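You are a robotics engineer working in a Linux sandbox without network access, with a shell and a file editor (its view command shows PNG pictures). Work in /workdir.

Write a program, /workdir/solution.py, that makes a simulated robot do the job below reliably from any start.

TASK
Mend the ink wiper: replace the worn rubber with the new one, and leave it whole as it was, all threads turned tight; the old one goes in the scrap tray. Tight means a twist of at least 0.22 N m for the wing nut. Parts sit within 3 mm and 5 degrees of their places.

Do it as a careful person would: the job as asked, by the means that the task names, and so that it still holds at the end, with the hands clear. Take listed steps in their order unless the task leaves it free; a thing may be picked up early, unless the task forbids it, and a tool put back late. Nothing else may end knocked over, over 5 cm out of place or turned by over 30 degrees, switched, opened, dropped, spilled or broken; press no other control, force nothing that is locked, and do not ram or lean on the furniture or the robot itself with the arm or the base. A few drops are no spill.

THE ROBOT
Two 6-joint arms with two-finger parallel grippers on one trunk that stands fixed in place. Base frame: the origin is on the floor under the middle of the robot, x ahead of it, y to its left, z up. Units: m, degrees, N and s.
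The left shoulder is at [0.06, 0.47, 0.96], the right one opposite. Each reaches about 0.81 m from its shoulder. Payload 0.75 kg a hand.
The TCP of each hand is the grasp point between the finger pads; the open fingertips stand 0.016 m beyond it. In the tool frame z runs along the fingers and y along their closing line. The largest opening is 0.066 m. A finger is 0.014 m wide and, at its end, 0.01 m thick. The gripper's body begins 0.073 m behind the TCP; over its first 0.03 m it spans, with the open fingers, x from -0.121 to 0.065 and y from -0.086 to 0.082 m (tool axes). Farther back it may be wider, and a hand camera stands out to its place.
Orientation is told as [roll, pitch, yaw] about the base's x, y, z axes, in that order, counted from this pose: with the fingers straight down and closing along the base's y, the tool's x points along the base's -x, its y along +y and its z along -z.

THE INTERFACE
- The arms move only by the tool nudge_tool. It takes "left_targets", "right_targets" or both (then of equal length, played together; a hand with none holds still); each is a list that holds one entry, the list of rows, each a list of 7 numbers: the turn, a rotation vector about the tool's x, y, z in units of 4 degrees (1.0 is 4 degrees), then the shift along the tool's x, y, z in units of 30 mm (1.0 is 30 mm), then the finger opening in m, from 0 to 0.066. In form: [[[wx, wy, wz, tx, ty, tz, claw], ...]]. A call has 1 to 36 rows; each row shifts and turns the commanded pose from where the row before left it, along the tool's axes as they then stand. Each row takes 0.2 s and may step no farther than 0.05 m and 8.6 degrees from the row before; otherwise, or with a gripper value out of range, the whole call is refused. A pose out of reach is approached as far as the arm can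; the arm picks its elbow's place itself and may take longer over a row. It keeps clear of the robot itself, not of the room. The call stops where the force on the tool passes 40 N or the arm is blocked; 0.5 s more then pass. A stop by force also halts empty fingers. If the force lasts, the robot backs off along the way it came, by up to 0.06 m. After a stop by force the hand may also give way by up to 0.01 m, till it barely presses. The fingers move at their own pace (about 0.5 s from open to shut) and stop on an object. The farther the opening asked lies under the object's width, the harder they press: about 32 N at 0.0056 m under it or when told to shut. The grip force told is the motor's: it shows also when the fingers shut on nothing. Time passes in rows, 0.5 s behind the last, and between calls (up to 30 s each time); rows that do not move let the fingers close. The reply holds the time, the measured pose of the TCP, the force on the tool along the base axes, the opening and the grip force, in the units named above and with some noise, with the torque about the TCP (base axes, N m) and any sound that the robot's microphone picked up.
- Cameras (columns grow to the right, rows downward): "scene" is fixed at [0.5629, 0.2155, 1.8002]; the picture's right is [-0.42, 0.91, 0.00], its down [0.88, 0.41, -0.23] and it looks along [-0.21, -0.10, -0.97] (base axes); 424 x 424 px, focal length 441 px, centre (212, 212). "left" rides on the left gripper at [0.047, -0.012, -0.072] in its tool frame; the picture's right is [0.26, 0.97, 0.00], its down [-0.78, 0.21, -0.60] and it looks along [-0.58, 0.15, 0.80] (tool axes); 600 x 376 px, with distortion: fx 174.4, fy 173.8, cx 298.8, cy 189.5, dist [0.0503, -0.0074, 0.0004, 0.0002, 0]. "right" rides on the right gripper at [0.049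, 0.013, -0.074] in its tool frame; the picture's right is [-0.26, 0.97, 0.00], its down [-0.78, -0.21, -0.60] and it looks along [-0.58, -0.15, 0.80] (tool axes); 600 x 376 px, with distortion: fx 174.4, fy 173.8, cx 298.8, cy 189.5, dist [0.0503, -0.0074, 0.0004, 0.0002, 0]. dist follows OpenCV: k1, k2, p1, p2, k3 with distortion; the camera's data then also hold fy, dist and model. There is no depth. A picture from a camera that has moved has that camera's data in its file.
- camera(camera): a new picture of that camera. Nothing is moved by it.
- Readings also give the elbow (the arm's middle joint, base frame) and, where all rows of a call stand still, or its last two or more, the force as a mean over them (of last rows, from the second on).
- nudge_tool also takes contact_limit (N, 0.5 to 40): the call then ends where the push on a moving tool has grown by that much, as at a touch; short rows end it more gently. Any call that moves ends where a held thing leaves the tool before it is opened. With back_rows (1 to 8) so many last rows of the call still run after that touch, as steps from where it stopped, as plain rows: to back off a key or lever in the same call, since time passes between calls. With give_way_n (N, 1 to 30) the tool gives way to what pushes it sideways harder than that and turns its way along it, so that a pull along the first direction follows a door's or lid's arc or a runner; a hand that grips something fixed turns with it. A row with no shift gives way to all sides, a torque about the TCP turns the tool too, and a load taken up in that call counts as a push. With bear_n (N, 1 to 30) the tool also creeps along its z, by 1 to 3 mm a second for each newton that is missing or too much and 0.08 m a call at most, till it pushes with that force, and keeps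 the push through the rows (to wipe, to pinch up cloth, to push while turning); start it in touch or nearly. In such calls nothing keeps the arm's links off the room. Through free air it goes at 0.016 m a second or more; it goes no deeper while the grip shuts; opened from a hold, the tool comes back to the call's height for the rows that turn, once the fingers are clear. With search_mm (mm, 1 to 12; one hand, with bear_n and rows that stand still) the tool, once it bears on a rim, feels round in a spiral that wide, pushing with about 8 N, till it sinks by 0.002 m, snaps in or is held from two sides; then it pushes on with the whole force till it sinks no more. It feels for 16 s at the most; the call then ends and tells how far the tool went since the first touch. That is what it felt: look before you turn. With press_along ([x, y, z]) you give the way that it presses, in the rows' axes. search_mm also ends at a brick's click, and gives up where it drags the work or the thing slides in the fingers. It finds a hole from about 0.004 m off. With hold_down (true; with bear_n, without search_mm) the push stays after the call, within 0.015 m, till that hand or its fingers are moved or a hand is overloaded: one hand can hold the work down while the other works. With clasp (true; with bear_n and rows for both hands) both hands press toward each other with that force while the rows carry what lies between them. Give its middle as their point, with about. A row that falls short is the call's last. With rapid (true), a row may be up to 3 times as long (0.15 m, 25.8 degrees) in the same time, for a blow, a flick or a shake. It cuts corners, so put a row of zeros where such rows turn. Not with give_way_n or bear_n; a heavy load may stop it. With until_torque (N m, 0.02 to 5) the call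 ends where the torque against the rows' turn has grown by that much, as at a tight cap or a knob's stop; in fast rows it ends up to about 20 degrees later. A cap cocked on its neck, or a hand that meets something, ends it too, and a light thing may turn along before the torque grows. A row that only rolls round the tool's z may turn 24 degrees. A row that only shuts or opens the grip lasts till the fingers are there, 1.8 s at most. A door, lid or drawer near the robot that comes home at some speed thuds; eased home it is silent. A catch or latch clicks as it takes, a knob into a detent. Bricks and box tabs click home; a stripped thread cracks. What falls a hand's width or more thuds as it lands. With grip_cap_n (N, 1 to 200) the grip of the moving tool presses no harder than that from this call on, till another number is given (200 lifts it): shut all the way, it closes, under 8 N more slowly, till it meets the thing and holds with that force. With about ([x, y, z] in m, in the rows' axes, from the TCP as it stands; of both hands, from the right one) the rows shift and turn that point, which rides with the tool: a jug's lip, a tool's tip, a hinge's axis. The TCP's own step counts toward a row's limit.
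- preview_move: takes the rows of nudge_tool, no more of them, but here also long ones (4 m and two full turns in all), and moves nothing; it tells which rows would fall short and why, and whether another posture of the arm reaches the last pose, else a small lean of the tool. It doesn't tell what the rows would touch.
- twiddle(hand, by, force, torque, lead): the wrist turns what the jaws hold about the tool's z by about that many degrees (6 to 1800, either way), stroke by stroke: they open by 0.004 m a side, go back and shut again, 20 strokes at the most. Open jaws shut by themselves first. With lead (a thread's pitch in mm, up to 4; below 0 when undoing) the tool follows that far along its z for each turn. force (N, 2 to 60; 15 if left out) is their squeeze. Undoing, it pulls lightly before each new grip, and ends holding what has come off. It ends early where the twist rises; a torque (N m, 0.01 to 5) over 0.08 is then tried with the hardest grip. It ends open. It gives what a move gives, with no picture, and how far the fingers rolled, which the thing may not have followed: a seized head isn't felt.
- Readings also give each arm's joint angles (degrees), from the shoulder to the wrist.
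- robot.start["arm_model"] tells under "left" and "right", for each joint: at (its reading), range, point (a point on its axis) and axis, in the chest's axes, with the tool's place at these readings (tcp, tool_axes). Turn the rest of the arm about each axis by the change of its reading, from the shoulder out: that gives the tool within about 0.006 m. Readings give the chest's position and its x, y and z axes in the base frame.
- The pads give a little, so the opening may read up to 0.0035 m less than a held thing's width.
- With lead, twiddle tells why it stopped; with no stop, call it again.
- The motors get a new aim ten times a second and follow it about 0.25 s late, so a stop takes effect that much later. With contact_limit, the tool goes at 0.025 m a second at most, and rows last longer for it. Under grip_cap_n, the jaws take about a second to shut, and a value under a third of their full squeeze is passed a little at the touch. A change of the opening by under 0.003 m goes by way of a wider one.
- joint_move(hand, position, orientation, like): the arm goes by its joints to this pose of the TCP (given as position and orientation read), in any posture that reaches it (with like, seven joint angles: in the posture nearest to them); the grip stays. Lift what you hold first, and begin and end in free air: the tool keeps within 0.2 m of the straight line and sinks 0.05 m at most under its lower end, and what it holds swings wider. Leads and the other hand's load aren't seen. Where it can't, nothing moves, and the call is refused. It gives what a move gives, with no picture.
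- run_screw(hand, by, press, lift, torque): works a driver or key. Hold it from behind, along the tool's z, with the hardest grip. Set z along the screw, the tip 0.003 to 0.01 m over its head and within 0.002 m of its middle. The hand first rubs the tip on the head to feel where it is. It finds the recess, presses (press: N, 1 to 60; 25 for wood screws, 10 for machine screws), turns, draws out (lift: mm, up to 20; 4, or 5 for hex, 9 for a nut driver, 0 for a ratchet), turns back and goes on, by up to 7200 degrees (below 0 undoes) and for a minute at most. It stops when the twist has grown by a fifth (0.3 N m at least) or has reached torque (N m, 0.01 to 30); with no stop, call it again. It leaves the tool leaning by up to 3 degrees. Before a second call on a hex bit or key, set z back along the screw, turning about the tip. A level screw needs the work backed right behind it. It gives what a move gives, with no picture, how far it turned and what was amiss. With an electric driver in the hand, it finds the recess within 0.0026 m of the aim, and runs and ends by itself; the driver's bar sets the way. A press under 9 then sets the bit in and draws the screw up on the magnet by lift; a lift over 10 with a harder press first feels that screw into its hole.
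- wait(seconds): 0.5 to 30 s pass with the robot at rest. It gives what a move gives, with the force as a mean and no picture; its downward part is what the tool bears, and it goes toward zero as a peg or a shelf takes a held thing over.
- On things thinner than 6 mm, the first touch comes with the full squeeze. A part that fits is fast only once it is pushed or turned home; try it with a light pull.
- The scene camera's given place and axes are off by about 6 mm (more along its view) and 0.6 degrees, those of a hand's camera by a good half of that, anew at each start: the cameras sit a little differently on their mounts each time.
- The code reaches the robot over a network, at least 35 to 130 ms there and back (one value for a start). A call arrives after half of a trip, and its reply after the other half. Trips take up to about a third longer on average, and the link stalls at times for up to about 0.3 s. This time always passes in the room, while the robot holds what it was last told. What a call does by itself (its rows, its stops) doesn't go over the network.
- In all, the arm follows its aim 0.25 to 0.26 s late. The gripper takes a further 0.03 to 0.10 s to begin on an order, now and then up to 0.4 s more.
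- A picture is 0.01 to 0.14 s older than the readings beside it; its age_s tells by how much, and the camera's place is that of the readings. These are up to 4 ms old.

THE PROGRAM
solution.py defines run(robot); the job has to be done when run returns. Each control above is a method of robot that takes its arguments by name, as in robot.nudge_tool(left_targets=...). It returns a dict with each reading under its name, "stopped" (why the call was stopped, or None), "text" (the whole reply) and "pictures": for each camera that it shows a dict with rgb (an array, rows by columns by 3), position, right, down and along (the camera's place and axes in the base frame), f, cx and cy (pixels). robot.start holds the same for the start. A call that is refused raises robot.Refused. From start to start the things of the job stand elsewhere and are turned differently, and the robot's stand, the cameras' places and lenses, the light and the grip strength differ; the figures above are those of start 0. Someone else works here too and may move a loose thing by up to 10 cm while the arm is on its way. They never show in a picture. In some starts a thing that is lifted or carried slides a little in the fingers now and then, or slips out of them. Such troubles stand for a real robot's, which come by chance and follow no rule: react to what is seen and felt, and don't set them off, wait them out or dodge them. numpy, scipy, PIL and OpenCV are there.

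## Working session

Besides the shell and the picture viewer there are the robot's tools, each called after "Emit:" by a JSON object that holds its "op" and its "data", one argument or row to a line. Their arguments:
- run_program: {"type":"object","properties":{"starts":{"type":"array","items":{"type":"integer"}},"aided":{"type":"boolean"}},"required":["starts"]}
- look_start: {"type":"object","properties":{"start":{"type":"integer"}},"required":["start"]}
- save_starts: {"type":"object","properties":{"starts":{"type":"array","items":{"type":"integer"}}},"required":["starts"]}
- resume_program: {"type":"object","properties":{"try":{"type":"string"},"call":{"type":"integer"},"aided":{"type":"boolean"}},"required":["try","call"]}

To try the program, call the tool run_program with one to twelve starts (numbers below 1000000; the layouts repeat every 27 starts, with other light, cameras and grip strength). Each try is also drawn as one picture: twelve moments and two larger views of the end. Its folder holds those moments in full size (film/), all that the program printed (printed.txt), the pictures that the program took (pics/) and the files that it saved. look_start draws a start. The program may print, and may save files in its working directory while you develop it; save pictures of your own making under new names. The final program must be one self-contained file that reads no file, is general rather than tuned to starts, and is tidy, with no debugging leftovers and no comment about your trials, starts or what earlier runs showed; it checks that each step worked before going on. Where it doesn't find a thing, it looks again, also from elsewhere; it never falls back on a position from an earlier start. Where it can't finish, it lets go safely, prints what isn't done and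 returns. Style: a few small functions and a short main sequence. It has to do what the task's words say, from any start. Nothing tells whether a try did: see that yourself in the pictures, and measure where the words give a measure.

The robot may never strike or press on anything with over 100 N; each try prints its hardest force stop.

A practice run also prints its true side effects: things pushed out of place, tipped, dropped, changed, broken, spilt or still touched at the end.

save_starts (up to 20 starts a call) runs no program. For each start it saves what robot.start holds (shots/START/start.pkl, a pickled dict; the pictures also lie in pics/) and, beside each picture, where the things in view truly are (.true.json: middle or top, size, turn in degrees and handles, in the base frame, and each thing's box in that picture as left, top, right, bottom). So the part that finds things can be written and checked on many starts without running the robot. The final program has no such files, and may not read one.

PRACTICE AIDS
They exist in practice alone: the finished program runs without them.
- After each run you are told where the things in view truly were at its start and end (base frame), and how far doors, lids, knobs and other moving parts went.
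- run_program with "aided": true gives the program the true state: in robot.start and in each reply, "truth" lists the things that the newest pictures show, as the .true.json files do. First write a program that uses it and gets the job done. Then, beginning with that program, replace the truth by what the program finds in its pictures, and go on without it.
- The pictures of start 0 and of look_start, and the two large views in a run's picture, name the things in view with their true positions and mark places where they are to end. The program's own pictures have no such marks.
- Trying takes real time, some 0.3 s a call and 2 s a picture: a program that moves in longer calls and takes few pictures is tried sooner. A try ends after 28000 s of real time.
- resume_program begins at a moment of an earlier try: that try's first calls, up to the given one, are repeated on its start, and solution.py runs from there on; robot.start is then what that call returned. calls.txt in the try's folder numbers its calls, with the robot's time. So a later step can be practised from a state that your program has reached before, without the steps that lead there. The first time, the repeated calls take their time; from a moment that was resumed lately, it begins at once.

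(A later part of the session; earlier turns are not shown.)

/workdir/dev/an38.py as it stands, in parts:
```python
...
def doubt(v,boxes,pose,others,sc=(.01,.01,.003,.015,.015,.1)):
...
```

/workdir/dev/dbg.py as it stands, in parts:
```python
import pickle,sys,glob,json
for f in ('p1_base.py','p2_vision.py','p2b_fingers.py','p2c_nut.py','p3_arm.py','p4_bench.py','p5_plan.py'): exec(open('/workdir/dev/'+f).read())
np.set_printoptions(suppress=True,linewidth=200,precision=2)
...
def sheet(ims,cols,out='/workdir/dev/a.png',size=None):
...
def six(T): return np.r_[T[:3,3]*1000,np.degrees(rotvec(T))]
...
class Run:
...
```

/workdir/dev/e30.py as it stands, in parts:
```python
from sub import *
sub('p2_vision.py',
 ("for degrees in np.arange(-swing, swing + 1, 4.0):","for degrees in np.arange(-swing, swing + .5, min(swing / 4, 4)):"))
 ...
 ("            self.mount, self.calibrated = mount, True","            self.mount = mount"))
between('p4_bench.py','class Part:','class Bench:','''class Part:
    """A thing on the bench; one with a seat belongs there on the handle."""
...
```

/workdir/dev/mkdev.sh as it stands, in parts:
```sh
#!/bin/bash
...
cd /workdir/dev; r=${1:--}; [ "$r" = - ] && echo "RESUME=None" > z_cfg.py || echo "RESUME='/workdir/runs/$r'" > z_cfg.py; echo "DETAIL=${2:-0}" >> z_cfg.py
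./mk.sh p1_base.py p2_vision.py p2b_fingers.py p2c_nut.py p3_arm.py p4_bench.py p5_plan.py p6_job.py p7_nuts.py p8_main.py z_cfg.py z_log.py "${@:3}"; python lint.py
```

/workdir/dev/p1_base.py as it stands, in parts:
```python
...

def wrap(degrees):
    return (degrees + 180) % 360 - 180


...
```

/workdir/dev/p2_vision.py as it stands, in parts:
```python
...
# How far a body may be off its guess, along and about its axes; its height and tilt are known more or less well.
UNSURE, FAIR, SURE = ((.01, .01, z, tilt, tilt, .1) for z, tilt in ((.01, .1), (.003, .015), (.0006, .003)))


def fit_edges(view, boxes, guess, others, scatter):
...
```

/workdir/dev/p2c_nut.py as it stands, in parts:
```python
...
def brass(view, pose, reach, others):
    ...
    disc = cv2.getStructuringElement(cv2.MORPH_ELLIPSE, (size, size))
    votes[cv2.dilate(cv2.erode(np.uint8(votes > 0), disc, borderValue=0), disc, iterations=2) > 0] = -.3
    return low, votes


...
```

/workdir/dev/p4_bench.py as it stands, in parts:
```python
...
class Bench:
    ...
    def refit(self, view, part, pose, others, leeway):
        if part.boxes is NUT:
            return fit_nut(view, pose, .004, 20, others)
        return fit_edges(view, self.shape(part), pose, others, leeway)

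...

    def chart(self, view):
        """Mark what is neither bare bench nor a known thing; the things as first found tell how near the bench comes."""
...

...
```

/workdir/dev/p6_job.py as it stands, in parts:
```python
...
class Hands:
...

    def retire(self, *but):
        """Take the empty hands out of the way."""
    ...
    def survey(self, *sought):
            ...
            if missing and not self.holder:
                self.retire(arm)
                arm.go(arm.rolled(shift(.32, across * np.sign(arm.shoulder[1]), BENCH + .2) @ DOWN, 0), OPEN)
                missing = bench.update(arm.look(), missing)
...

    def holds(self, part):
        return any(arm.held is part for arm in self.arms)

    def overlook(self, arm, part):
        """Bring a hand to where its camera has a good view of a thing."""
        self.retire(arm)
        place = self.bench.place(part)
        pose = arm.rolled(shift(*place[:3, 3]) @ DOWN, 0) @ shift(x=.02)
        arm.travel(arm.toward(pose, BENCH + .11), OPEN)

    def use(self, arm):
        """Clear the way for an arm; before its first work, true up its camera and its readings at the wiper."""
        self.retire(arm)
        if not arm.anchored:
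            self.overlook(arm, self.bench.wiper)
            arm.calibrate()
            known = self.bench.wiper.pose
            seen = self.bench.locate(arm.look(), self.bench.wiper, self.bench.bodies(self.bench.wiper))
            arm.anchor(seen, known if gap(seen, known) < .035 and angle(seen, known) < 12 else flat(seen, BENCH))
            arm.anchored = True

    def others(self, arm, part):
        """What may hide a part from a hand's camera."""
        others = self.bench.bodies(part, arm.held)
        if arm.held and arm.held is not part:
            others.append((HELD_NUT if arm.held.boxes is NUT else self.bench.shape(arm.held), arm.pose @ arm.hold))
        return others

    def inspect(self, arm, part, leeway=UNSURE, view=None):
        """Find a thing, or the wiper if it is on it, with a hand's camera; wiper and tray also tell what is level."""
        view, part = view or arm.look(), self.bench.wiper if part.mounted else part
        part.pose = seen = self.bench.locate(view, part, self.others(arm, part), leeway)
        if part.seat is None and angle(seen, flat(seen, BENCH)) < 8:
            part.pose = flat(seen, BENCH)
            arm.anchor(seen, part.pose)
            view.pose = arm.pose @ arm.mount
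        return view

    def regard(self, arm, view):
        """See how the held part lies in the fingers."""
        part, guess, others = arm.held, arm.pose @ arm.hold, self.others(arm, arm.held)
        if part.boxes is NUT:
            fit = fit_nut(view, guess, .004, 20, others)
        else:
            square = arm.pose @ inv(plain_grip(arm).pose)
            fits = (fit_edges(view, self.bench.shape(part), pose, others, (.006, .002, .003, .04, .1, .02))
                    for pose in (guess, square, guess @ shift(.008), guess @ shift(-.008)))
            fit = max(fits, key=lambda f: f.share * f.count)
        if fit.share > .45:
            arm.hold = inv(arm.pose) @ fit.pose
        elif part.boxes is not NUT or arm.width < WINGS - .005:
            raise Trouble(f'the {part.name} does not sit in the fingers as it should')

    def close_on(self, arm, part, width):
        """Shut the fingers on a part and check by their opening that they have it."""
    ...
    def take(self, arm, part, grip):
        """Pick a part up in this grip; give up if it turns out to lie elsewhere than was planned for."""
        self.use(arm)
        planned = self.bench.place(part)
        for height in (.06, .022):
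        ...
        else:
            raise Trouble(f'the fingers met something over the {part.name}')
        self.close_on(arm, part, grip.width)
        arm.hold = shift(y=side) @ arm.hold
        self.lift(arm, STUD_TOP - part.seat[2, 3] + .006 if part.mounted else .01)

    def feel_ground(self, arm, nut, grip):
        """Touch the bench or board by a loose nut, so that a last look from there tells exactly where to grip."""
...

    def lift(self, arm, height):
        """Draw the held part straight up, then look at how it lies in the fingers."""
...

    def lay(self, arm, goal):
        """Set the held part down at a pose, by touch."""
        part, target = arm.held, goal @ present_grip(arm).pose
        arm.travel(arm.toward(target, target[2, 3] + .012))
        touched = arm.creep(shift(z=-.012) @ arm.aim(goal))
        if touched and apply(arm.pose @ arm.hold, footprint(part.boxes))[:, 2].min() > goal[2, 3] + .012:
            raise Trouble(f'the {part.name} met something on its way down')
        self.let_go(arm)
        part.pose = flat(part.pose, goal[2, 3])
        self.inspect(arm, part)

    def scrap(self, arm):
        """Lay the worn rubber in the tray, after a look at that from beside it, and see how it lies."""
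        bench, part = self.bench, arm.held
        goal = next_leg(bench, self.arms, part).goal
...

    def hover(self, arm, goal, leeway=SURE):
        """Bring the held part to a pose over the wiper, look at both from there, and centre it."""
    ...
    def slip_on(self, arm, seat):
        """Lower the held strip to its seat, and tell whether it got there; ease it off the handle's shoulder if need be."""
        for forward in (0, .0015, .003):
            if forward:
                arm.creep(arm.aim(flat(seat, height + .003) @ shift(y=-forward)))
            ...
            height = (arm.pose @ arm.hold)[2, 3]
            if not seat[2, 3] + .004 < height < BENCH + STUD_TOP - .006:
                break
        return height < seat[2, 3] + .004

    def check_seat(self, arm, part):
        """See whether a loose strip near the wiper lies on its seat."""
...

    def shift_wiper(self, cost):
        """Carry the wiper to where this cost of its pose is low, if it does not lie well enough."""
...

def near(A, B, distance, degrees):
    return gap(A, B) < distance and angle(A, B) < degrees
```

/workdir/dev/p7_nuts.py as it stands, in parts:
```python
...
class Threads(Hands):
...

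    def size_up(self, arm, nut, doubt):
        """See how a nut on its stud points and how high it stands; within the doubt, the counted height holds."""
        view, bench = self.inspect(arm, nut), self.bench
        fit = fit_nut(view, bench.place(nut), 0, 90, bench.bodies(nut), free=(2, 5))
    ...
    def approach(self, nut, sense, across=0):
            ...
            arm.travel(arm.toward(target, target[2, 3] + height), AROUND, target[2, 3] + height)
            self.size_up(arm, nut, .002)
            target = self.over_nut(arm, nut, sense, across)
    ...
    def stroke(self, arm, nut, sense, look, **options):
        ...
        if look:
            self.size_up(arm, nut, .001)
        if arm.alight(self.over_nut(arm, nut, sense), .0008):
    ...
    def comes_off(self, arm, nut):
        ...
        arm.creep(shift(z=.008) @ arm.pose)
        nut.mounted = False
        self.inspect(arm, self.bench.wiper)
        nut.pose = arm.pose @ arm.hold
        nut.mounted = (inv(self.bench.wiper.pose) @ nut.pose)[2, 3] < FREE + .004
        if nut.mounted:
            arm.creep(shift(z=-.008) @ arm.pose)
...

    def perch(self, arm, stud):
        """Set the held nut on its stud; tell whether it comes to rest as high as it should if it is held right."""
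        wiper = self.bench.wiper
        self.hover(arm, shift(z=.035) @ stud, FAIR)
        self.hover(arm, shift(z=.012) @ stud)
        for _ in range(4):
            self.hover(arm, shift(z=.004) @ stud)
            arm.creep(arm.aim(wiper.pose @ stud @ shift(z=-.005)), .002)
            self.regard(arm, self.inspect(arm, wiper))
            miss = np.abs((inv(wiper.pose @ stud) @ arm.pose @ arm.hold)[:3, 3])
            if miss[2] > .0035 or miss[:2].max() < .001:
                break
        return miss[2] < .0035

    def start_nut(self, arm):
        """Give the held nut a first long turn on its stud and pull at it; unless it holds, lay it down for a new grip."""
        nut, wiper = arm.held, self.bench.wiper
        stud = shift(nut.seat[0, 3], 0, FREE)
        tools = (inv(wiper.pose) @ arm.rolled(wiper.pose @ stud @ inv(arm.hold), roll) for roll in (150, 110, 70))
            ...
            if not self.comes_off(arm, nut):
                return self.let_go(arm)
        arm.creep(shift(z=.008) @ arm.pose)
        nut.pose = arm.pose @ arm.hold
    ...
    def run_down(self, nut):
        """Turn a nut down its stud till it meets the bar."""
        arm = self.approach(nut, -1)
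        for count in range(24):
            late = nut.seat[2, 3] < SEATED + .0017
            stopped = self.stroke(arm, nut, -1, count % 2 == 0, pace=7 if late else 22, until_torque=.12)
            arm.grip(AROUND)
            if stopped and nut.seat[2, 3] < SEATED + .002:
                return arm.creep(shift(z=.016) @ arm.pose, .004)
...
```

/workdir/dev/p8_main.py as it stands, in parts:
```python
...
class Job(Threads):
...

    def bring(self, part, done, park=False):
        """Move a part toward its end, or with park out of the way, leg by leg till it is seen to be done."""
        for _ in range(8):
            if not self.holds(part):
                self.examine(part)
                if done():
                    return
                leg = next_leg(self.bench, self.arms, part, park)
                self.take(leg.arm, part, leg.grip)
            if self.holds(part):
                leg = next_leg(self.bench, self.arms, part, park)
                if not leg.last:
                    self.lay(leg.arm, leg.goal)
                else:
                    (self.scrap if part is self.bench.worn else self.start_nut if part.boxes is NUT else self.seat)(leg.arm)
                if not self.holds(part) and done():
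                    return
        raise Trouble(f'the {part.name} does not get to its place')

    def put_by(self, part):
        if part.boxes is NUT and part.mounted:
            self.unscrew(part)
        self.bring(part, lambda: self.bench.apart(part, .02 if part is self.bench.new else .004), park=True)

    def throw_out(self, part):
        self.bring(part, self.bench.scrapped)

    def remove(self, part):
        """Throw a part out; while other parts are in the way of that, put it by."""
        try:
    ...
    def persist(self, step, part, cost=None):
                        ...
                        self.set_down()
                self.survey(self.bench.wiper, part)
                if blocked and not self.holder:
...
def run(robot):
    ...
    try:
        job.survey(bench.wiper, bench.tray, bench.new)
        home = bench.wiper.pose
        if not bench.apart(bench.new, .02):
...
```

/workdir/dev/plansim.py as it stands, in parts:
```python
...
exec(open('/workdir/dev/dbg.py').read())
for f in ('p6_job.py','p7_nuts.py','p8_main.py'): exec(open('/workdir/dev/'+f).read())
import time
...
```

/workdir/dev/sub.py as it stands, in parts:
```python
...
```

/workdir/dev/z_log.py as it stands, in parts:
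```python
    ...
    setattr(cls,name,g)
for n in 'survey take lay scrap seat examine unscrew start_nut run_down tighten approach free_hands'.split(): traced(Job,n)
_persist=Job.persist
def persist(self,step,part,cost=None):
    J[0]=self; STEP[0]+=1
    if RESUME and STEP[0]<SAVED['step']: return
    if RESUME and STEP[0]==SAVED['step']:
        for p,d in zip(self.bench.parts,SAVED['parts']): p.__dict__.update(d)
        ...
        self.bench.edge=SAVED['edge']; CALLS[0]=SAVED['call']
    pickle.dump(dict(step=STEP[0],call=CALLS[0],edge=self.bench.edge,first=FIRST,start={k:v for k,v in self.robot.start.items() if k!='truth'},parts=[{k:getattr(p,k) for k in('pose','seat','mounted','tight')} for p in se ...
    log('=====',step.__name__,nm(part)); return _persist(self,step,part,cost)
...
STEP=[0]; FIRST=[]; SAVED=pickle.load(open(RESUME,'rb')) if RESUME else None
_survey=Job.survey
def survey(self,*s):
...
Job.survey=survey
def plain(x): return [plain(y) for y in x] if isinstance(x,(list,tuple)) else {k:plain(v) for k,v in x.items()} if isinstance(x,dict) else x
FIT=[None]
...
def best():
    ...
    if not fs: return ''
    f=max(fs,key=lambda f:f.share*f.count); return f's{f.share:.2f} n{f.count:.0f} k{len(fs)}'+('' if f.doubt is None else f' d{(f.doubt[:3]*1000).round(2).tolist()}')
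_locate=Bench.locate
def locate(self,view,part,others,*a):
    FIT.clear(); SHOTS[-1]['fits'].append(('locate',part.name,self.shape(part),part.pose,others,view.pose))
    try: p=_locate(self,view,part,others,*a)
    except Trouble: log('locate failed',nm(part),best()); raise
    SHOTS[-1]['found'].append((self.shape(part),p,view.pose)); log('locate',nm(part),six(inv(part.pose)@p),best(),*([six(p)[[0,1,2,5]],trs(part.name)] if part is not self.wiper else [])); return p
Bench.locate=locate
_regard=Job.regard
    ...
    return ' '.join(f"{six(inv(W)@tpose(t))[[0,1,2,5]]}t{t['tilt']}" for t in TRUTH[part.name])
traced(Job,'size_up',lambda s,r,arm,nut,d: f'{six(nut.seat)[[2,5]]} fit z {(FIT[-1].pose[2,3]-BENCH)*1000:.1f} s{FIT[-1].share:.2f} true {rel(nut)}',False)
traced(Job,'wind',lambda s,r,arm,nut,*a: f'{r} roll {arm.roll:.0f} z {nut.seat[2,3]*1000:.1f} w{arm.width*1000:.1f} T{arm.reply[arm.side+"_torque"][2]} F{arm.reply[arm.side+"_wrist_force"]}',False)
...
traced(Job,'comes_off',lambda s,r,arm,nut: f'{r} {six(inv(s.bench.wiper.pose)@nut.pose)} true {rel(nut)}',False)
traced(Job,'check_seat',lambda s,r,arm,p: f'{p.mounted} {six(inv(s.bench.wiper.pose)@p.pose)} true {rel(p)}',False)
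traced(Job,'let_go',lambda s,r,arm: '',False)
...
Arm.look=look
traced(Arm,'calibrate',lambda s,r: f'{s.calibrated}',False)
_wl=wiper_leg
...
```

```bash
cd /workdir/dev; cat > e31.py <<'E'
from sub import *
between('p6_job.py','    def retire(','    def regard(','''    def holds(self, part):
        return any(arm.held is part for arm in self.arms)

    def retire(self, *but):
        """Take the empty hands out of the way."""
        for arm in self.arms:
            if not arm.held and (arm.adrift or not (arm in but or arm.stowed)):
                arm.stow()

    def survey(self, *sought):
        """Look over the bench for these things and for lost ones; for what does not show, look with the hands too."""
        bench = self.bench
        self.retire()
        view = View(self.robot.camera(camera='scene')['pictures']['scene'])
        missing = bench.update(view, [p for p in bench.parts if (p.lost or p in sought) and p.boxes is not NUT])
        for across, arm in product((.15, .38), self.arms):
            if missing and not self.holder:
                self.retire(arm)
                arm.go(arm.rolled(shift(.32, across * np.sign(arm.shoulder[1]), BENCH + .2) @ DOWN, 0), OPEN)
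                missing = bench.update(arm.look(), missing)
        for part in missing:
            if part.pose is None:
                raise Trouble(f'the {part.name} was not found')
        bench.chart(view)

    def overlook(self, arm, part, roll=0):
        """Bring a hand to where its camera has a good view of a thing."""
        self.retire(arm)
        pose = arm.rolled(shift(*part.pose[:3, 3]) @ DOWN, roll) @ shift(x=.02)
        arm.travel(arm.toward(pose, BENCH + .11), OPEN)

    def true_up(self, wiper):
        """Find where each hand's camera sits, and make the arms' readings agree with the scene camera at the wiper."""
        known = wiper.pose
        for arm in self.arms:
            self.overlook(arm, wiper)
            arm.calibrate()
            fit = self.bench.locate(arm.look(), wiper, self.bench.bodies(wiper), UNSURE, [(.06, 16)])
            if wiper.lost := fit.share < wiper.fair:
                raise Trouble(f'the {arm.side} hand does not see the wiper')
            arm.anchor(fit.pose, known)
        self.survey(wiper)
        if wiper.pose is not known:
            raise Trouble('the wiper has been moved')

    def others(self, arm, part):
        """What may hide a part from a hand's camera."""
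        others = self.bench.bodies(part, arm.held)
        if arm.held and arm.held is not part:
            others.append((HELD_NUT if arm.held.boxes is NUT else self.bench.shape(arm.held), arm.pose @ arm.hold))
        return others

    def accept(self, arm, part, pose):
        """Note where a hand's camera shows a thing; the wiper also tells the arm what is level."""
        if part.seat is None and angle(pose, flat(pose, BENCH)) < 8:
            pose = arm.level(pose) if part is self.bench.wiper else flat(pose, BENCH)
        part.pose = pose

    def inspect(self, arm, part, leeway=None):
        """From where a hand is, find exactly a thing that is near where it was, or the wiper if it is on it."""
        view, part = arm.look(), self.bench.wiper if part.mounted else part
        fit = self.bench.locate(view, part, self.others(arm, part), leeway or part.leeway)
        if fit.share < part.fair:
            raise Trouble(f'the {part.name} is not where it was')
        self.accept(arm, part, fit.pose)
        view.pose = arm.pose @ arm.mount
        return view

    def examine(self, part):
        """Go and look for a thing, or the wiper if it is on it; from more sides if it is hard to make out."""
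        bench = self.bench
        part = bench.wiper if part.mounted else part
        arm = min(self.arms, key=lambda a: gap(shift(*a.shoulder), part.pose) + .2 * (a.stowed and part is not bench.tray))
        views, poses, others = [], [], bench.bodies(part)
        for roll in (0, 85, -85):
            self.overlook(arm, part, roll)
            views.append(arm.look())
            pose, share, _ = bench.locate(views[-1], part, others, part.leeway, (NEAR, FAR, FARTHEST)[:2 + part.lost])
            poses.append(pose)
            if share > part.plain:
                break
        else:
            shares = [np.median([bench.refit(view, part, pose, others, FAIR).share for view in views]) for pose in poses]
            pose, share = poses[np.argmax(shares)], max(shares)
        part.lost = share < part.fair
        if part.lost:
            raise Trouble(f'the {part.name} was not found')
        self.accept(arm, part, pose)
        if part.seat is not None:
            bench.relate(views[-1], part)

''')
sub('p6_job.py',("            if wiper.lost := fit.share < wiper.fair:\n","            wiper.lost = fit.share < wiper.fair\n            if wiper.lost:\n"))
between('p6_job.py','    def regard(','    def close_on(','''    def regard(self, arm, view):
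        """See how the held part lies in the fingers."""
        part, guess = arm.held, arm.pose @ arm.hold
        guesses = [guess]
        if part.boxes is not NUT:
            guesses += [arm.pose @ inv(plain_grip(arm).pose), guess @ shift(.008), guess @ shift(-.008)]
        fits = (self.bench.refit(view, part, pose, self.others(arm, part), IN_GRIP) for pose in guesses)
        fit = max(fits, key=lambda f: f.share * f.count)
        if fit.share > .45:
            arm.hold = inv(arm.pose) @ fit.pose
        elif part.boxes is not NUT or arm.width < WINGS - .005:
            raise Trouble(f'the {part.name} does not sit in the fingers as it should')

''')
sub('p2_vision.py',("for z, tilt in ((.01, .1), (.003, .015), (.0006, .003)))\n","for z, tilt in ((.01, .1), (.003, .015), (.0006, .003)))\nIN_GRIP = .006, .002, .003, .04, .1, .02\n"))
sub('p6_job.py',("        self.use(arm)\n        planned","        self.retire(arm)\n        planned"),
("""        if part.boxes is NUT:
            target = self.feel_ground(arm, part, grip)
""",""),
("""            raise Trouble(f'the fingers met something over the {part.name}')
""","""            raise Trouble(f'the fingers met something over the {part.name}')
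        if part.seat is not None and part.boxes is not NUT:
            arm.creep(shift(z=-.003) @ target @ shift(y=side), .002)  # a strip is thin: grip it as deep as may be
"""))
between('p6_job.py','    def feel_ground(','    def lift(','')
between('p6_job.py','    def lay(','    def hover(','''    def lay(self, arm, goal):
        """Set the held part down at a pose: on the bench by touch, in the tray from just over its floor."""
        part, walled = arm.held, gap(goal, self.bench.tray.pose) < .05
        target = goal @ present_grip(arm).pose
        arm.travel(arm.toward(target, target[2, 3] + (.04 if walled else .012)))
        if not (arm.creep(target if walled else shift(z=-.014) @ target) or walled):
            raise Trouble(f'nothing is there to bear the {part.name}')
        over = apply(arm.pose @ arm.hold, footprint(part.boxes))[:, 2].min() - goal[2, 3]
        if over > (.006 if part.boxes is NUT else .012):
            raise Trouble(f'the {part.name} met something on its way down')
        self.let_go(arm)
        part.pose = goal

''')
sub('p6_job.py',("""                self.let_go(arm)
                return self.check_seat(arm, part)
""","""                return self.let_go(arm)
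"""),
("""        for forward in (0, .0015, .003):
            if forward:""","""        low = seat[2, 3] + max(.004, .002 - apply(inv(arm.hold), (0, 0, TIP))[2])  # the fingertips may land first
        for forward in (0, .0015, .003):
            if forward:"""),
("if not seat[2, 3] + .004 < height <","if not low < height <"),("return height < seat[2, 3] + .004","return height < low"))
between('p6_job.py','    def check_seat(','    def shift_wiper(','')
sub('p6_job.py',('''

def near(A, B, distance, degrees):
    return gap(A, B) < distance and angle(A, B) < degrees
''',''))
sub('p1_base.py',('''def wrap(''','''def near(A, B, distance, degrees):
    return gap(A, B) < distance and angle(A, B) < degrees


def wrap('''))
sub('p4_bench.py',('''    def chart(''','''    def relate(self, view, part):
        """Find the wiper or the tray afresh if a loose part lies by it, and see whether that part is on its seat."""
        for base in (self.wiper, self.tray):
            if gap(base.pose, part.pose) < .11:
                seen, share, _ = self.locate(view, base, self.bodies(base), FAIR)
                if share > base.fair:
                    base.pose = flat(seen, BENCH)
                    part.pose = base.pose @ inv(seen) @ part.pose
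        seat = self.wiper.pose @ part.seat
        if part.boxes is not NUT:
            part.mounted = near(part.pose, seat, .003, 5)
        elif gap(flat(part.pose, 0), flat(seat, 0)) < .007:
            part.mounted, part.seat = True, flat(part.seat, FREE)

    def chart('''))
sub('p7_nuts.py',
("def size_up(self, arm, nut, doubt):","def size_up(self, arm, nut, doubt, leeway):"),
("self.inspect(arm, nut), self.bench","self.inspect(arm, nut, leeway), self.bench"),
("        self.use(arm)\n","        self.retire(arm)\n"),
("self.size_up(arm, nut, .002)","self.size_up(arm, nut, .002, FAIR)"),("self.size_up(arm, nut, .001)","self.size_up(arm, nut, .001, SURE)"),
("""        nut.mounted = False
        self.inspect(arm, self.bench.wiper)
        nut.pose = arm.pose @ arm.hold
        nut.mounted = (inv(self.bench.wiper.pose) @ nut.pose)[2, 3] < FREE + .004
""","""        view, wiper = arm.look(), self.bench.wiper
        nut.pose, nut.mounted = arm.pose @ arm.hold, False
        seen, share, _ = self.bench.locate(view, wiper, self.others(arm, wiper), UNSURE)
        nut.mounted = share < wiper.fair or (inv(seen) @ nut.pose)[2, 3] < FREE + .004
"""),
("""        self.let_go(arm)
        nut.tight = True
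""","""        self.let_go(arm)
"""),
("""        arm = self.approach(nut, -1)
        for count in range(24):
            late""","""        arm, stopped = self.approach(nut, -1), False
        for count in range(24):
            low = SEATED + (.0035 if stopped else .002)
            late"""),
("if stopped and nut.seat[2, 3] < SEATED + .002:","if stopped and nut.seat[2, 3] < low:"))
between('p7_nuts.py','    def perch(','    def start_nut(','''    def perch(self, arm, stud):
        """Set the held nut on its stud, and tell whether it rests there; that also shows how high it is held."""
        wiper = self.bench.wiper
        self.hover(arm, shift(z=.035) @ stud, FAIR)
        self.hover(arm, shift(z=.012) @ stud)
        for _ in range(4):
            self.hover(arm, shift(z=.005) @ stud)
            touched = arm.creep(arm.aim(wiper.pose @ stud @ shift(z=-.006)), .002)
            error = BENCH + STUD_TOP - (arm.pose @ arm.hold)[2, 3]
            if not touched or abs(error) > .005:
                return False
            arm.hold = arm.hold @ shift(z=error)
            self.regard(arm, self.inspect(arm, wiper, SURE))
            if np.abs((inv(wiper.pose @ stud) @ arm.pose @ arm.hold)[:2, 3]).max() < .001:
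                break
        return True

''')
between('p8_main.py','    def bring(','    def remove(','''    def bring(self, part, done, park=False):
        """Move a part toward its end, or with park out of the way, leg by leg till it is seen to be done."""
        for _ in range(9):
            if not self.holds(part):
                self.examine(part)
                if done():
                    return
                if part.boxes is NUT and part.mounted:
                    self.unscrew(part)
                else:
                    leg = next_leg(self.bench, self.arms, part, park)
                    self.take(leg.arm, part, leg.grip)
            if self.holds(part):
                leg = next_leg(self.bench, self.arms, part, park)
                if leg.last and part is not self.bench.worn:
                    (self.start_nut if part.boxes is NUT else self.seat)(leg.arm)
                else:
                    self.lay(leg.arm, leg.goal)
        raise Trouble(f'the {part.name} does not get to its place')

    def put_by(self, part):
        self.bring(part, lambda: self.bench.apart(part, .02 if part is self.bench.new else .004), park=True)

    def throw_out(self, part):
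        if not self.holder:
            self.examine(self.bench.tray)
        self.bring(part, self.bench.scrapped)

''')
sub('p8_main.py',("self.survey(self.bench.wiper, part)","self.survey()"),
("        job.survey(bench.wiper, bench.tray, bench.new)\n","        job.persist(job.true_up, bench.wiper)\n"))
E
python e31.py; git -C /workdir status 2>/dev/null | head -1; cat lint.py; grep -n "near(" p*.py | head -20
```

```text
import ast,sys,builtins
src=open('/workdir/solution.py').read(); t=ast.parse(src)
names=set(dir(builtins))
for n in ast.walk(t):
    if isinstance(n,(ast.FunctionDef,ast.ClassDef)): names.add(n.name)
    elif isinstance(n,ast.Name) and isinstance(n.ctx,ast.Store): names.add(n.id)
    elif isinstance(n,ast.arg): names.add(n.arg)
    elif isinstance(n,ast.alias): names.add(n.asname or n.name)
    elif isinstance(n,ast.ExceptHandler) and n.name: names.add(n.name)
used={n.id for n in ast.walk(t) if isinstance(n,ast.Name) and isinstance(n.ctx,ast.Load)}|{n.attr for n in ast.walk(t) if isinstance(n,ast.Attribute)}
print('undefined',{n.id for n in ast.walk(t) if isinstance(n,ast.Name) and n.id not in names})
print('unused',[n.name for n in ast.walk(t) if isinstance(n,ast.FunctionDef) and n.name not in used and n.name[:2]!='__'],[x.id for n in t.body if isinstance(n,ast.Assign) for x in ast.walk(n) if isinstance(x,ast.Name) and isinstance(x.ctx,ast.Store) and x.id not in used])
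p1_base.py:59:def near(A, B, distance, degrees):
p4_bench.py:176:            part.mounted = near(part.pose, seat, .003, 5)
p6_job.py:188:        elif not near(arm.pose, target, .015, 3):
```

```bash
cd /workdir/dev; cat > e32.py <<'E'
from sub import *
sub('z_log.py',
("'survey take lay scrap seat examine","'survey take lay seat examine"),
("    if RESUME and STEP[0]<SAVED['step']: return\n","""    if RESUME and STEP[0]==1:
        for p,q in zip(self.bench.parts,SAVED['first']): p.pose=q
    if STEP[0]==2: FIRST.extend(p.pose for p in self.bench.parts)
    if RESUME and STEP[0]<SAVED['step']: return
"""),
("'mounted','tight')","'mounted','lost')"),("'adrift','anchored','calibrated',","'adrift',"),
("+('' if f.doubt is None else f' d{(f.doubt[:3]*1000).round(2).tolist()}')",""),
("lambda s,r,arm,nut,d: f'{six(nut.seat)","lambda s,r,arm,nut,*d: f'{six(nut.seat)"),
("""traced(Job,'check_seat',lambda s,r,arm,p: f'{p.mounted} {six(inv(s.bench.wiper.pose)@p.pose)} true {rel(p)}',False)""",
 """traced(Bench,'relate',lambda s,r,v,p: f'{p.mounted} {six(inv(s.wiper.pose)@p.pose)} true {rel(p)}',False)
traced(Job,'perch',lambda s,r,arm,stud: f'{r} hold {six(inv(arm.hold))}',False)"""),
("traced(Arm,'calibrate',lambda s,r: f'{s.calibrated}',False)","""_fm=find_mount
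def find_mount(shots,told):
    m,s=_fm(shots,told); log('mount',six(inv(told)@m),round(s,2)); return m,s
traced(Job,'true_up',lambda s,r,w: ' '.join(f'{six(frame(a.skew,a.offset))}' for a in s.arms)+f' board {six(s.bench.board.pose)[[0,1,5]]} {trs("spares board")} edge {s.bench.edge:.3f}',False)"""))
between('z_log.py',"_survey=Job.survey","def plain(","")
between('z_log.py',"    try: p=_locate(","Bench.locate=locate","""    f=_locate(self,view,part,others,*a); p=f.pose; k=len(FIT); FIT.clear()
    SHOTS[-1]['found'].append((self.shape(part),p,view.pose)); log('locate',nm(part),six(inv(part.pose)@p),f's{f.share:.2f} n{f.count:.0f} k{k}',*([six(p)[[0,1,2,5]],trs(part.name)] if part is not self.wiper else [])); return f
""")
E
python e32.py; ./mkdev.sh; cat > an59.py <<'E'
exec(open('/workdir/dev/dbg.py').read())
import time
# refit all nut locates of runs 028/029 with the blob removal, compare with what was found before
for run in sorted(glob.glob('/workdir/runs/029_*')):
    R=Run(run); out=[]
    for s in R.S:
        for k,(kind,name,boxes,guess,others,vp) in enumerate(s['fits']):
            if name=='wing nut' and k<len(s['found']) and len(out)<40:
                v=R.view(s); v.pose=vp; p=s['found'][k][1]; o=[(BX(b),q) for b,q in others]
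                f=fit_nut(v,p,.004,20,o); out.append((kind[0],round(f.share,2),round(gap(f.pose,p)*1000,1)))
    print(run[-8:],' '.join(f'{a}{b}/{c}' for a,b,c in out if b<.6 or c>1),len(out))
E
python an59.py
```

```text
undefined set()
unused [] []
_start55 r0.43/0.4 24
_start57 r0.23/1.1 r0.4/0.6 40
_start58 r0.14/2.0 20
_start64  20
_start68 r0.51/0.0 r0.26/1.4 20
_start70 r0.5/0.0 20
_start71 r0.2/1.5 30
_start74 r0.23/0.6 r0.17/1.7 20
_start75 r0.46/0.3 r0.36/0.5 4
_start77 r0.28/1.3 r0.38/2.5 l0.58/0.2 r0.55/0.1 20
_start78 r0.49/0.0 r0.19/0.8 l-1.0/6.4 l-0.3/6.6 l-0.99/5.3 l-1.0/6.1 l-0.82/13.9 l-1.0/5.7 l-0.3/5.1 l-1.0/8.7 l-0.3/6.5 l-1.0/6.1 l-0.3/7.3 l-0.99/5.2 l-0.95/11.9 l-1.0/5.2 l-1.0/9.0 l-0.75/13.5 l-0.3/9.8 l-1.0/6.9 l-0.3/7.3 l-1.0/5.5 l-0.3/8.2 l-1.0/7.9 l-0.99/4.1 l-0.3/8.4 l-1.0/4.5 l-0.3/7.5 l-0.99/7.1 l-0.3/7.7 40
_start79 r-0.16/1.9 r0.12/5.3 r0.47/0.1 r0.49/0.0 r0.48/0.1 16
```

```bash
cd /workdir/dev; cat > an59.py <<'E'
exec(open('/workdir/dev/dbg.py').read())
src=open('p2c_nut.py').read(); G=dict(globals()); exec(src.replace("iterations=2) > 0] = -.3","iterations=2) > 9] = -.3"),G)
ims=[]
for run in sorted(glob.glob('/workdir/runs/029_*')):
    R=Run(run); out=[]
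    for s in R.S:
        for k,(kind,name,boxes,guess,others,vp) in enumerate(s['fits']):
            if name=='wing nut' and k<len(s['found']) and kind=='regard':
                v=R.view(s); v.pose=vp; p=s['found'][k][1]; o=[(BX(b),q) for b,q in others]
                f=fit_nut(v,p,.004,20,o); g=G['fit_nut'](v,p,.004,20,o)
                if f.share<g.share-.05:
                    out.append(f"c{s['call']} {g.share:.2f}>{f.share:.2f}")
                    low,vo=G['brass'](v,p,.004,o); h,w=vo.shape
                    ims+=[v.rgb[low[1]:low[1]+h,low[0]:low[0]+w,::-1].clip(0,255).astype(np.uint8),cv2.cvtColor((vo*127+128).astype(np.uint8),8)]
    print(run[-8:],*out)
sheet(ims[:24],8,size=200)
E
python an59.py
```

```text
_start55
_start57
_start58
_start64
_start68
_start70
_start71
_start74
_start75
_start77
_start78
_start79Traceback (most recent call last):
  File "/workdir/dev/an59.py", line 16, in <module>
    sheet(ims[:24],8,size=200)
    ~~~~~^^^^^^^^^^^^^^^^^^^^^
  File "<string>", line 21, in sheet
ValueError: max() iterable argument is empty
```

View /workdir/dev/a.png

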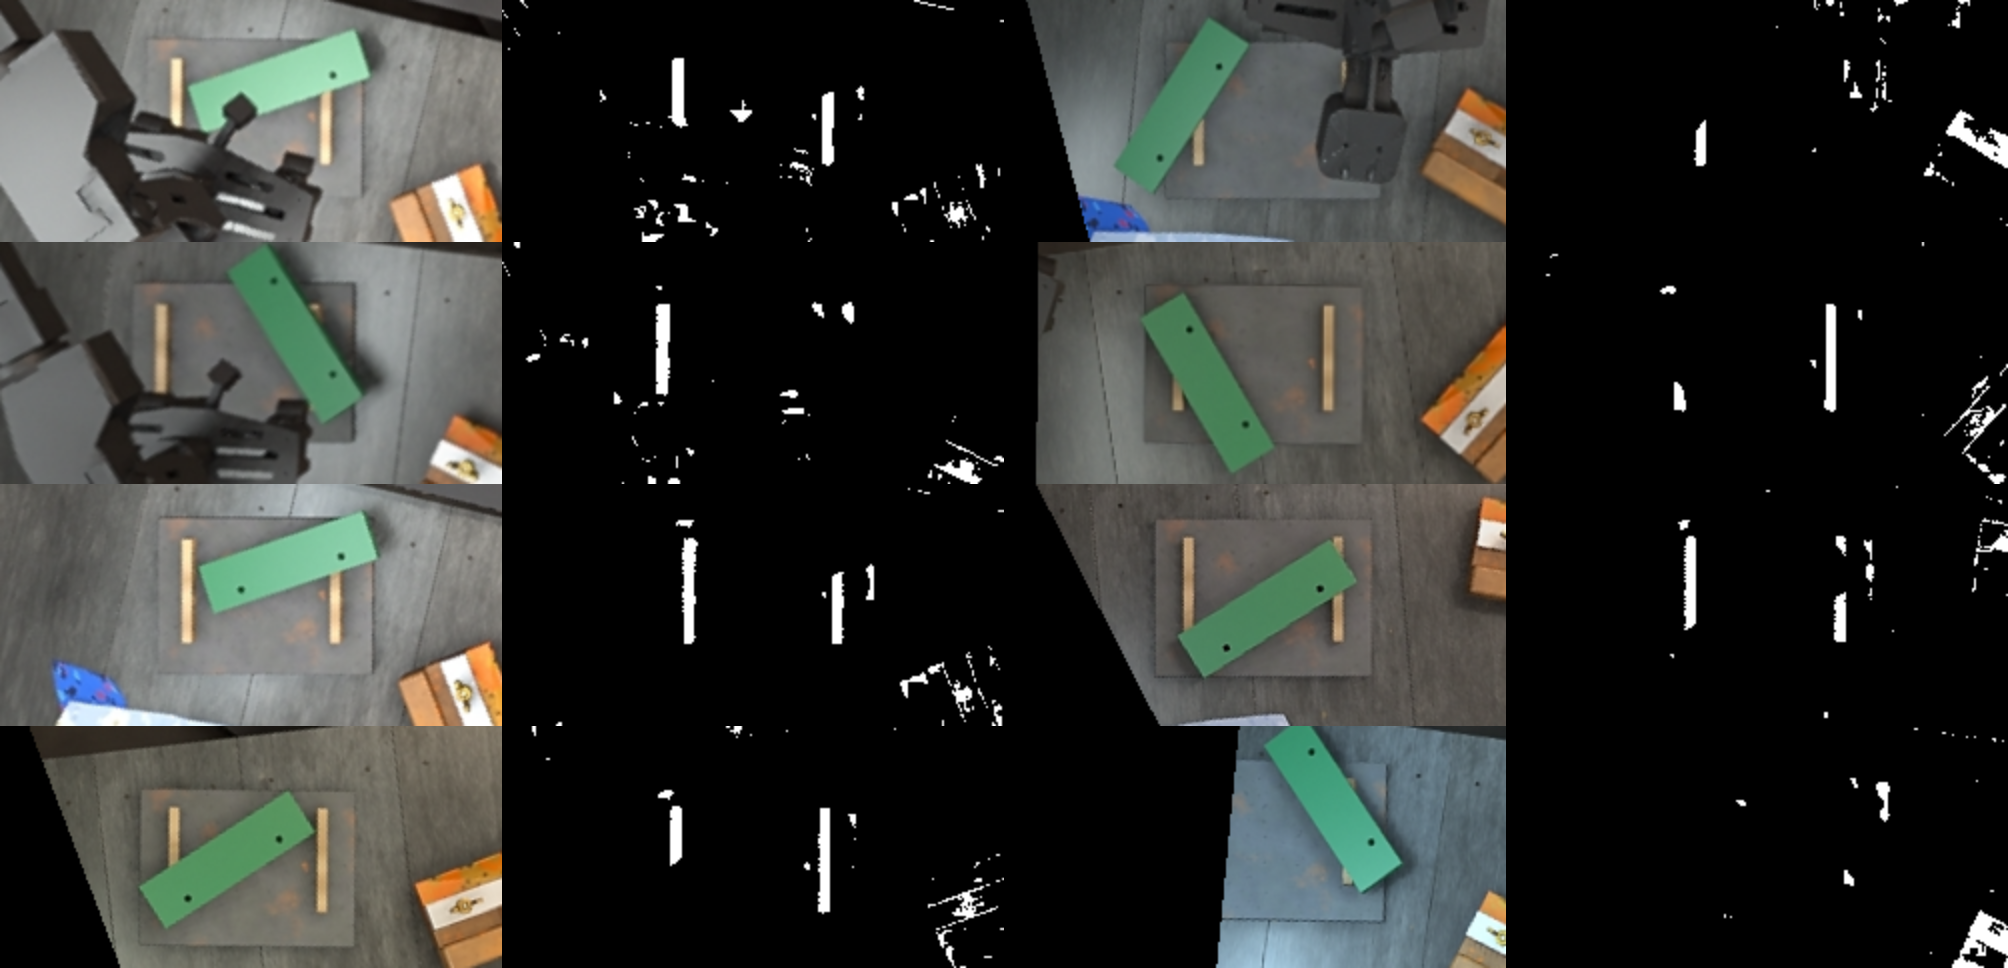

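Emit:
{"op": "run_program", "data": {
  "starts": [57,75,78,79],
  "aided": true
}}

```text
start 57: the program ran to its end; ended at 1487 s after 1330 calls; force stops 0; side effects: none; picture: runs/030_start57/film.png
truly, at the start (base frame, m): wiper handle middle [0.406, 0.033, 0.767], turned -75.0 degrees; new rubber middle [0.418, 0.33, 0.772], turned -117.0 degrees; clamp bar middle [0.383, 0.027, 0.772], turned -75.0 degrees; wing nut middle [0.369, 0.08, 0.785], turned -75.0 degrees; wing nut middle [0.397, -0.026, 0.785], turned -75.0 degrees; worn rubber middle [0.372, 0.024, 0.764], turned -75.0 degrees; tray top [0.43, -0.169, 0.754], turned -77.0 degrees; spares board middle [0.405, 0.332, 0.759], turned -85.0 degrees; scrap tray middle [0.43, -0.169, 0.765], turned -77.0 degrees; rubber band middle [0.458, -0.331, 0.751], turned -90.0 degrees; cord offcut middle [0.511, -0.332, 0.752]; foam offcut middle [0.635, 0.344, 0.752]; jar lid middle [0.564, -0.376, 0.813], turned -90.0 degrees; flowered cloth middle [0.643, 0.411, 0.753]; cloth scrap middle [0.526, 0.508, 0.751]; rubber band middle [0.489, -0.4, 0.755], turned -90.0 degrees
truly, at the end (base frame, m): wiper handle middle [0.398, 0.032, 0.767], turned -78.0 degrees; new rubber middle [0.364, 0.025, 0.764], turned -78.0 degrees; clamp bar middle [0.375, 0.027, 0.772], turned -78.0 degrees; wing nut middle [0.364, 0.081, 0.785], turned 167.0 degrees; wing nut middle [0.387, -0.027, 0.785], turned 75.0 degrees; worn rubber middle [0.427, -0.166, 0.758], turned -166.0 degrees; tray top [0.43, -0.169, 0.754], turned -77.0 degrees; cardboard sheet middle [0.375, -0.49, 0.752], turned -90.0 degrees; masking tape wad middle [0.432, -0.465, 0.758], turned -115.0 degrees; bottle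 cap middle [0.554, -0.503, 0.89], turned -162.0 degrees; rubber band middle [0.486, -0.513, 0.752], turned -90.0 degrees; masking tape wad middle [0.494, -0.529, 0.759], turned -138.0 degrees; cardboard disc middle [0.483, -0.46, 0.751], turned -90.0 degrees; rubber band middle [0.495, -0.517, 0.751], turned -90.0 degrees; ink bottle middle [0.554, -0.503, 0.822], turned -162.0 degrees; rubber band middle [0.48, -0.405, 0.754], turned -90.0 degrees
The wiper is mended.

start 75: the program ran to its end; ended at 1738 s after 1484 calls; force stops 0; side effects: none; picture: runs/030_start75/film.png
truly, at the start (base frame, m): wiper handle middle [0.508, -0.063, 0.767], turned -104.0 degrees; new rubber middle [0.425, 0.225, 0.768], turned -117.0 degrees; clamp bar middle [0.485, -0.057, 0.772], turned -104.0 degrees; wing nut middle [0.498, -0.004, 0.785], turned -104.0 degrees; wing nut middle [0.472, -0.111, 0.785], turned -104.0 degrees; worn rubber middle [0.474, -0.055, 0.764], turned -104.0 degrees; tray top [0.462, -0.297, 0.754], turned -73.0 degrees; spares board middle [0.435, 0.205, 0.759], turned -83.0 degrees; cloth scrap middle [0.576, 0.358, 0.751]; foam offcut middle [0.685, 0.194, 0.752]; flowered cloth middle [0.693, 0.261, 0.753]; scrap tray middle [0.462, -0.297, 0.765], turned -73.0 degrees
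truly, at the end (base frame, m): wiper handle middle [0.513, -0.059, 0.767], turned -103.0 degrees; new rubber middle [0.478, -0.05, 0.764], turned -103.0 degrees; clamp bar middle [0.49, -0.053, 0.772], turned -103.0 degrees; wing nut middle [0.502, 0.0, 0.785], turned -119.0 degrees; wing nut middle [0.477, -0.107, 0.785], turned -110.0 degrees; worn rubber middle [0.461, -0.293, 0.758], turned -162.0 degrees; tray top [0.462, -0.297, 0.754], turned -73.0 degrees; cardboard sheet middle [0.425, -0.64, 0.752], turned -90.0 degrees; masking tape wad middle [0.482, -0.615, 0.758], turned -115.0 degrees; rubber band middle [0.53, -0.555, 0.754], turned -90.0 degrees; bottle cap middle [0.604, -0.653, 0.89], turned -162.0 degrees; cardboard disc middle [0.533, -0.61, 0.751], turned -90.0 degrees; masking tape wad middle [0.544, -0.679, 0.759], turned -138.0 degrees; cord offcut middle [0.561, -0.482, 0.752]; scrap tray middle [0.462, -0.297, 0.765], turned -73.0 degrees; jar lid middle [0.614, -0.526, 0.813], turned -90.0 degrees
Beginning again: the wing nut is not where it was
The wiper is mended.

start 78: the program ran to its end; ended at 1413 s after 1232 calls; force stops 0; side effects: none; picture: runs/030_start78/film.png
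truly, at the start (base frame, m): wiper handle middle [0.483, 0.07, 0.767], turned -87.0 degrees; new rubber middle [0.418, 0.308, 0.768], turned 120.0 degrees; clamp bar middle [0.46, 0.069, 0.772], turned -87.0 degrees; wing nut middle [0.457, 0.124, 0.785], turned -87.0 degrees; wing nut middle [0.462, 0.014, 0.785], turned -87.0 degrees; worn rubber middle [0.448, 0.069, 0.764], turned -87.0 degrees; tray top [0.408, -0.184, 0.754], turned -105.0 degrees; spares board middle [0.387, 0.308, 0.759], turned -105.0 degrees; foam offcut middle [0.635, 0.294, 0.752]; flowered cloth middle [0.643, 0.362, 0.753]; scrap tray middle [0.408, -0.184, 0.765], turned -105.0 degrees; cloth scrap middle [0.526, 0.458, 0.751]
truly, at the end (base frame, m): wiper handle middle [0.481, 0.07, 0.767], turned -90.0 degrees; new rubber middle [0.446, 0.07, 0.764], turned -90.0 degrees; clamp bar middle [0.457, 0.07, 0.772], turned -90.0 degrees; wing nut middle [0.457, 0.125, 0.785], turned 107.0 degrees; wing nut middle [0.457, 0.015, 0.785], turned 81.0 degrees; worn rubber middle [0.408, -0.185, 0.758], turned -15.0 degrees; tray top [0.408, -0.184, 0.754], turned -105.0 degrees; cardboard sheet middle [0.375, -0.54, 0.752], turned -90.0 degrees; masking tape wad middle [0.432, -0.515, 0.758], turned -115.0 degrees; bottle cap middle [0.554, -0.553, 0.89], turned -162.0 degrees; cardboard disc middle [0.483, -0.51, 0.751], turned -90.0 degrees; rubber band middle [0.486, -0.563, 0.752], turned -90.0 degrees; masking tape wad middle [0.494, -0.579, 0.759], turned -138.0 degrees; spares board middle [0.387, 0.308, 0.759], turned -105.0 degrees; rubber band middle [0.48, -0.455, 0.754], turned -90.0 degrees; rubber band middle [0.495, -0.567, 0.751], turned -90.0 degrees
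The wiper is mended.

start 79: the program ran to its end; ended at 1452 s after 1283 calls; force stops 0; side effects: none; picture: runs/030_start79/film.png
truly, at the start (base frame, m): wiper handle middle [0.543, 0.116, 0.767], turned -71.0 degrees; new rubber middle [0.394, 0.346, 0.771], turned 139.0 degrees; clamp bar middle [0.521, 0.109, 0.772], turned -71.0 degrees; wing nut middle [0.503, 0.16, 0.785], turned -71.0 degrees; wing nut middle [0.539, 0.057, 0.785], turned -71.0 degrees; worn rubber middle [0.51, 0.105, 0.764], turned -71.0 degrees; tray top [0.465, -0.125, 0.754], turned -94.0 degrees; spares board middle [0.433, 0.402, 0.759], turned -97.0 degrees; scrap tray middle [0.465, -0.125, 0.765], turned -94.0 degrees; foam offcut middle [0.685, 0.394, 0.752]; cloth scrap middle [0.576, 0.558, 0.751]; flowered cloth middle [0.693, 0.461, 0.753]; rubber band middle [0.509, -0.281, 0.751], turned -90.0 degrees
truly, at the end (base frame, m): wiper handle middle [0.542, 0.112, 0.767], turned -74.0 degrees; new rubber middle [0.508, 0.102, 0.764], turned -74.0 degrees; clamp bar middle [0.519, 0.105, 0.772], turned -74.0 degrees; wing nut middle [0.504, 0.158, 0.785], turned 110.0 degrees; wing nut middle [0.534, 0.053, 0.785], turned 175.0 degrees; worn rubber middle [0.461, -0.123, 0.758], turned 177.0 degrees; tray top [0.465, -0.125, 0.754], turned -94.0 degrees; cardboard sheet middle [0.425, -0.44, 0.752], turned -90.0 degrees; spares board middle [0.434, 0.403, 0.759], turned -97.0 degrees; masking tape wad middle [0.544, -0.479, 0.759], turned -138.0 degrees; ink bottle middle [0.604, -0.453, 0.822], turned -162.0 degrees; rubber band middle [0.538, -0.349, 0.751], turned -90.0 degrees; bottle cap middle [0.672, -0.495, 0.89], turned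 -162.0 degrees; rubber band middle [0.509, -0.281, 0.751], turned -90.0 degrees
The wiper is mended.
```

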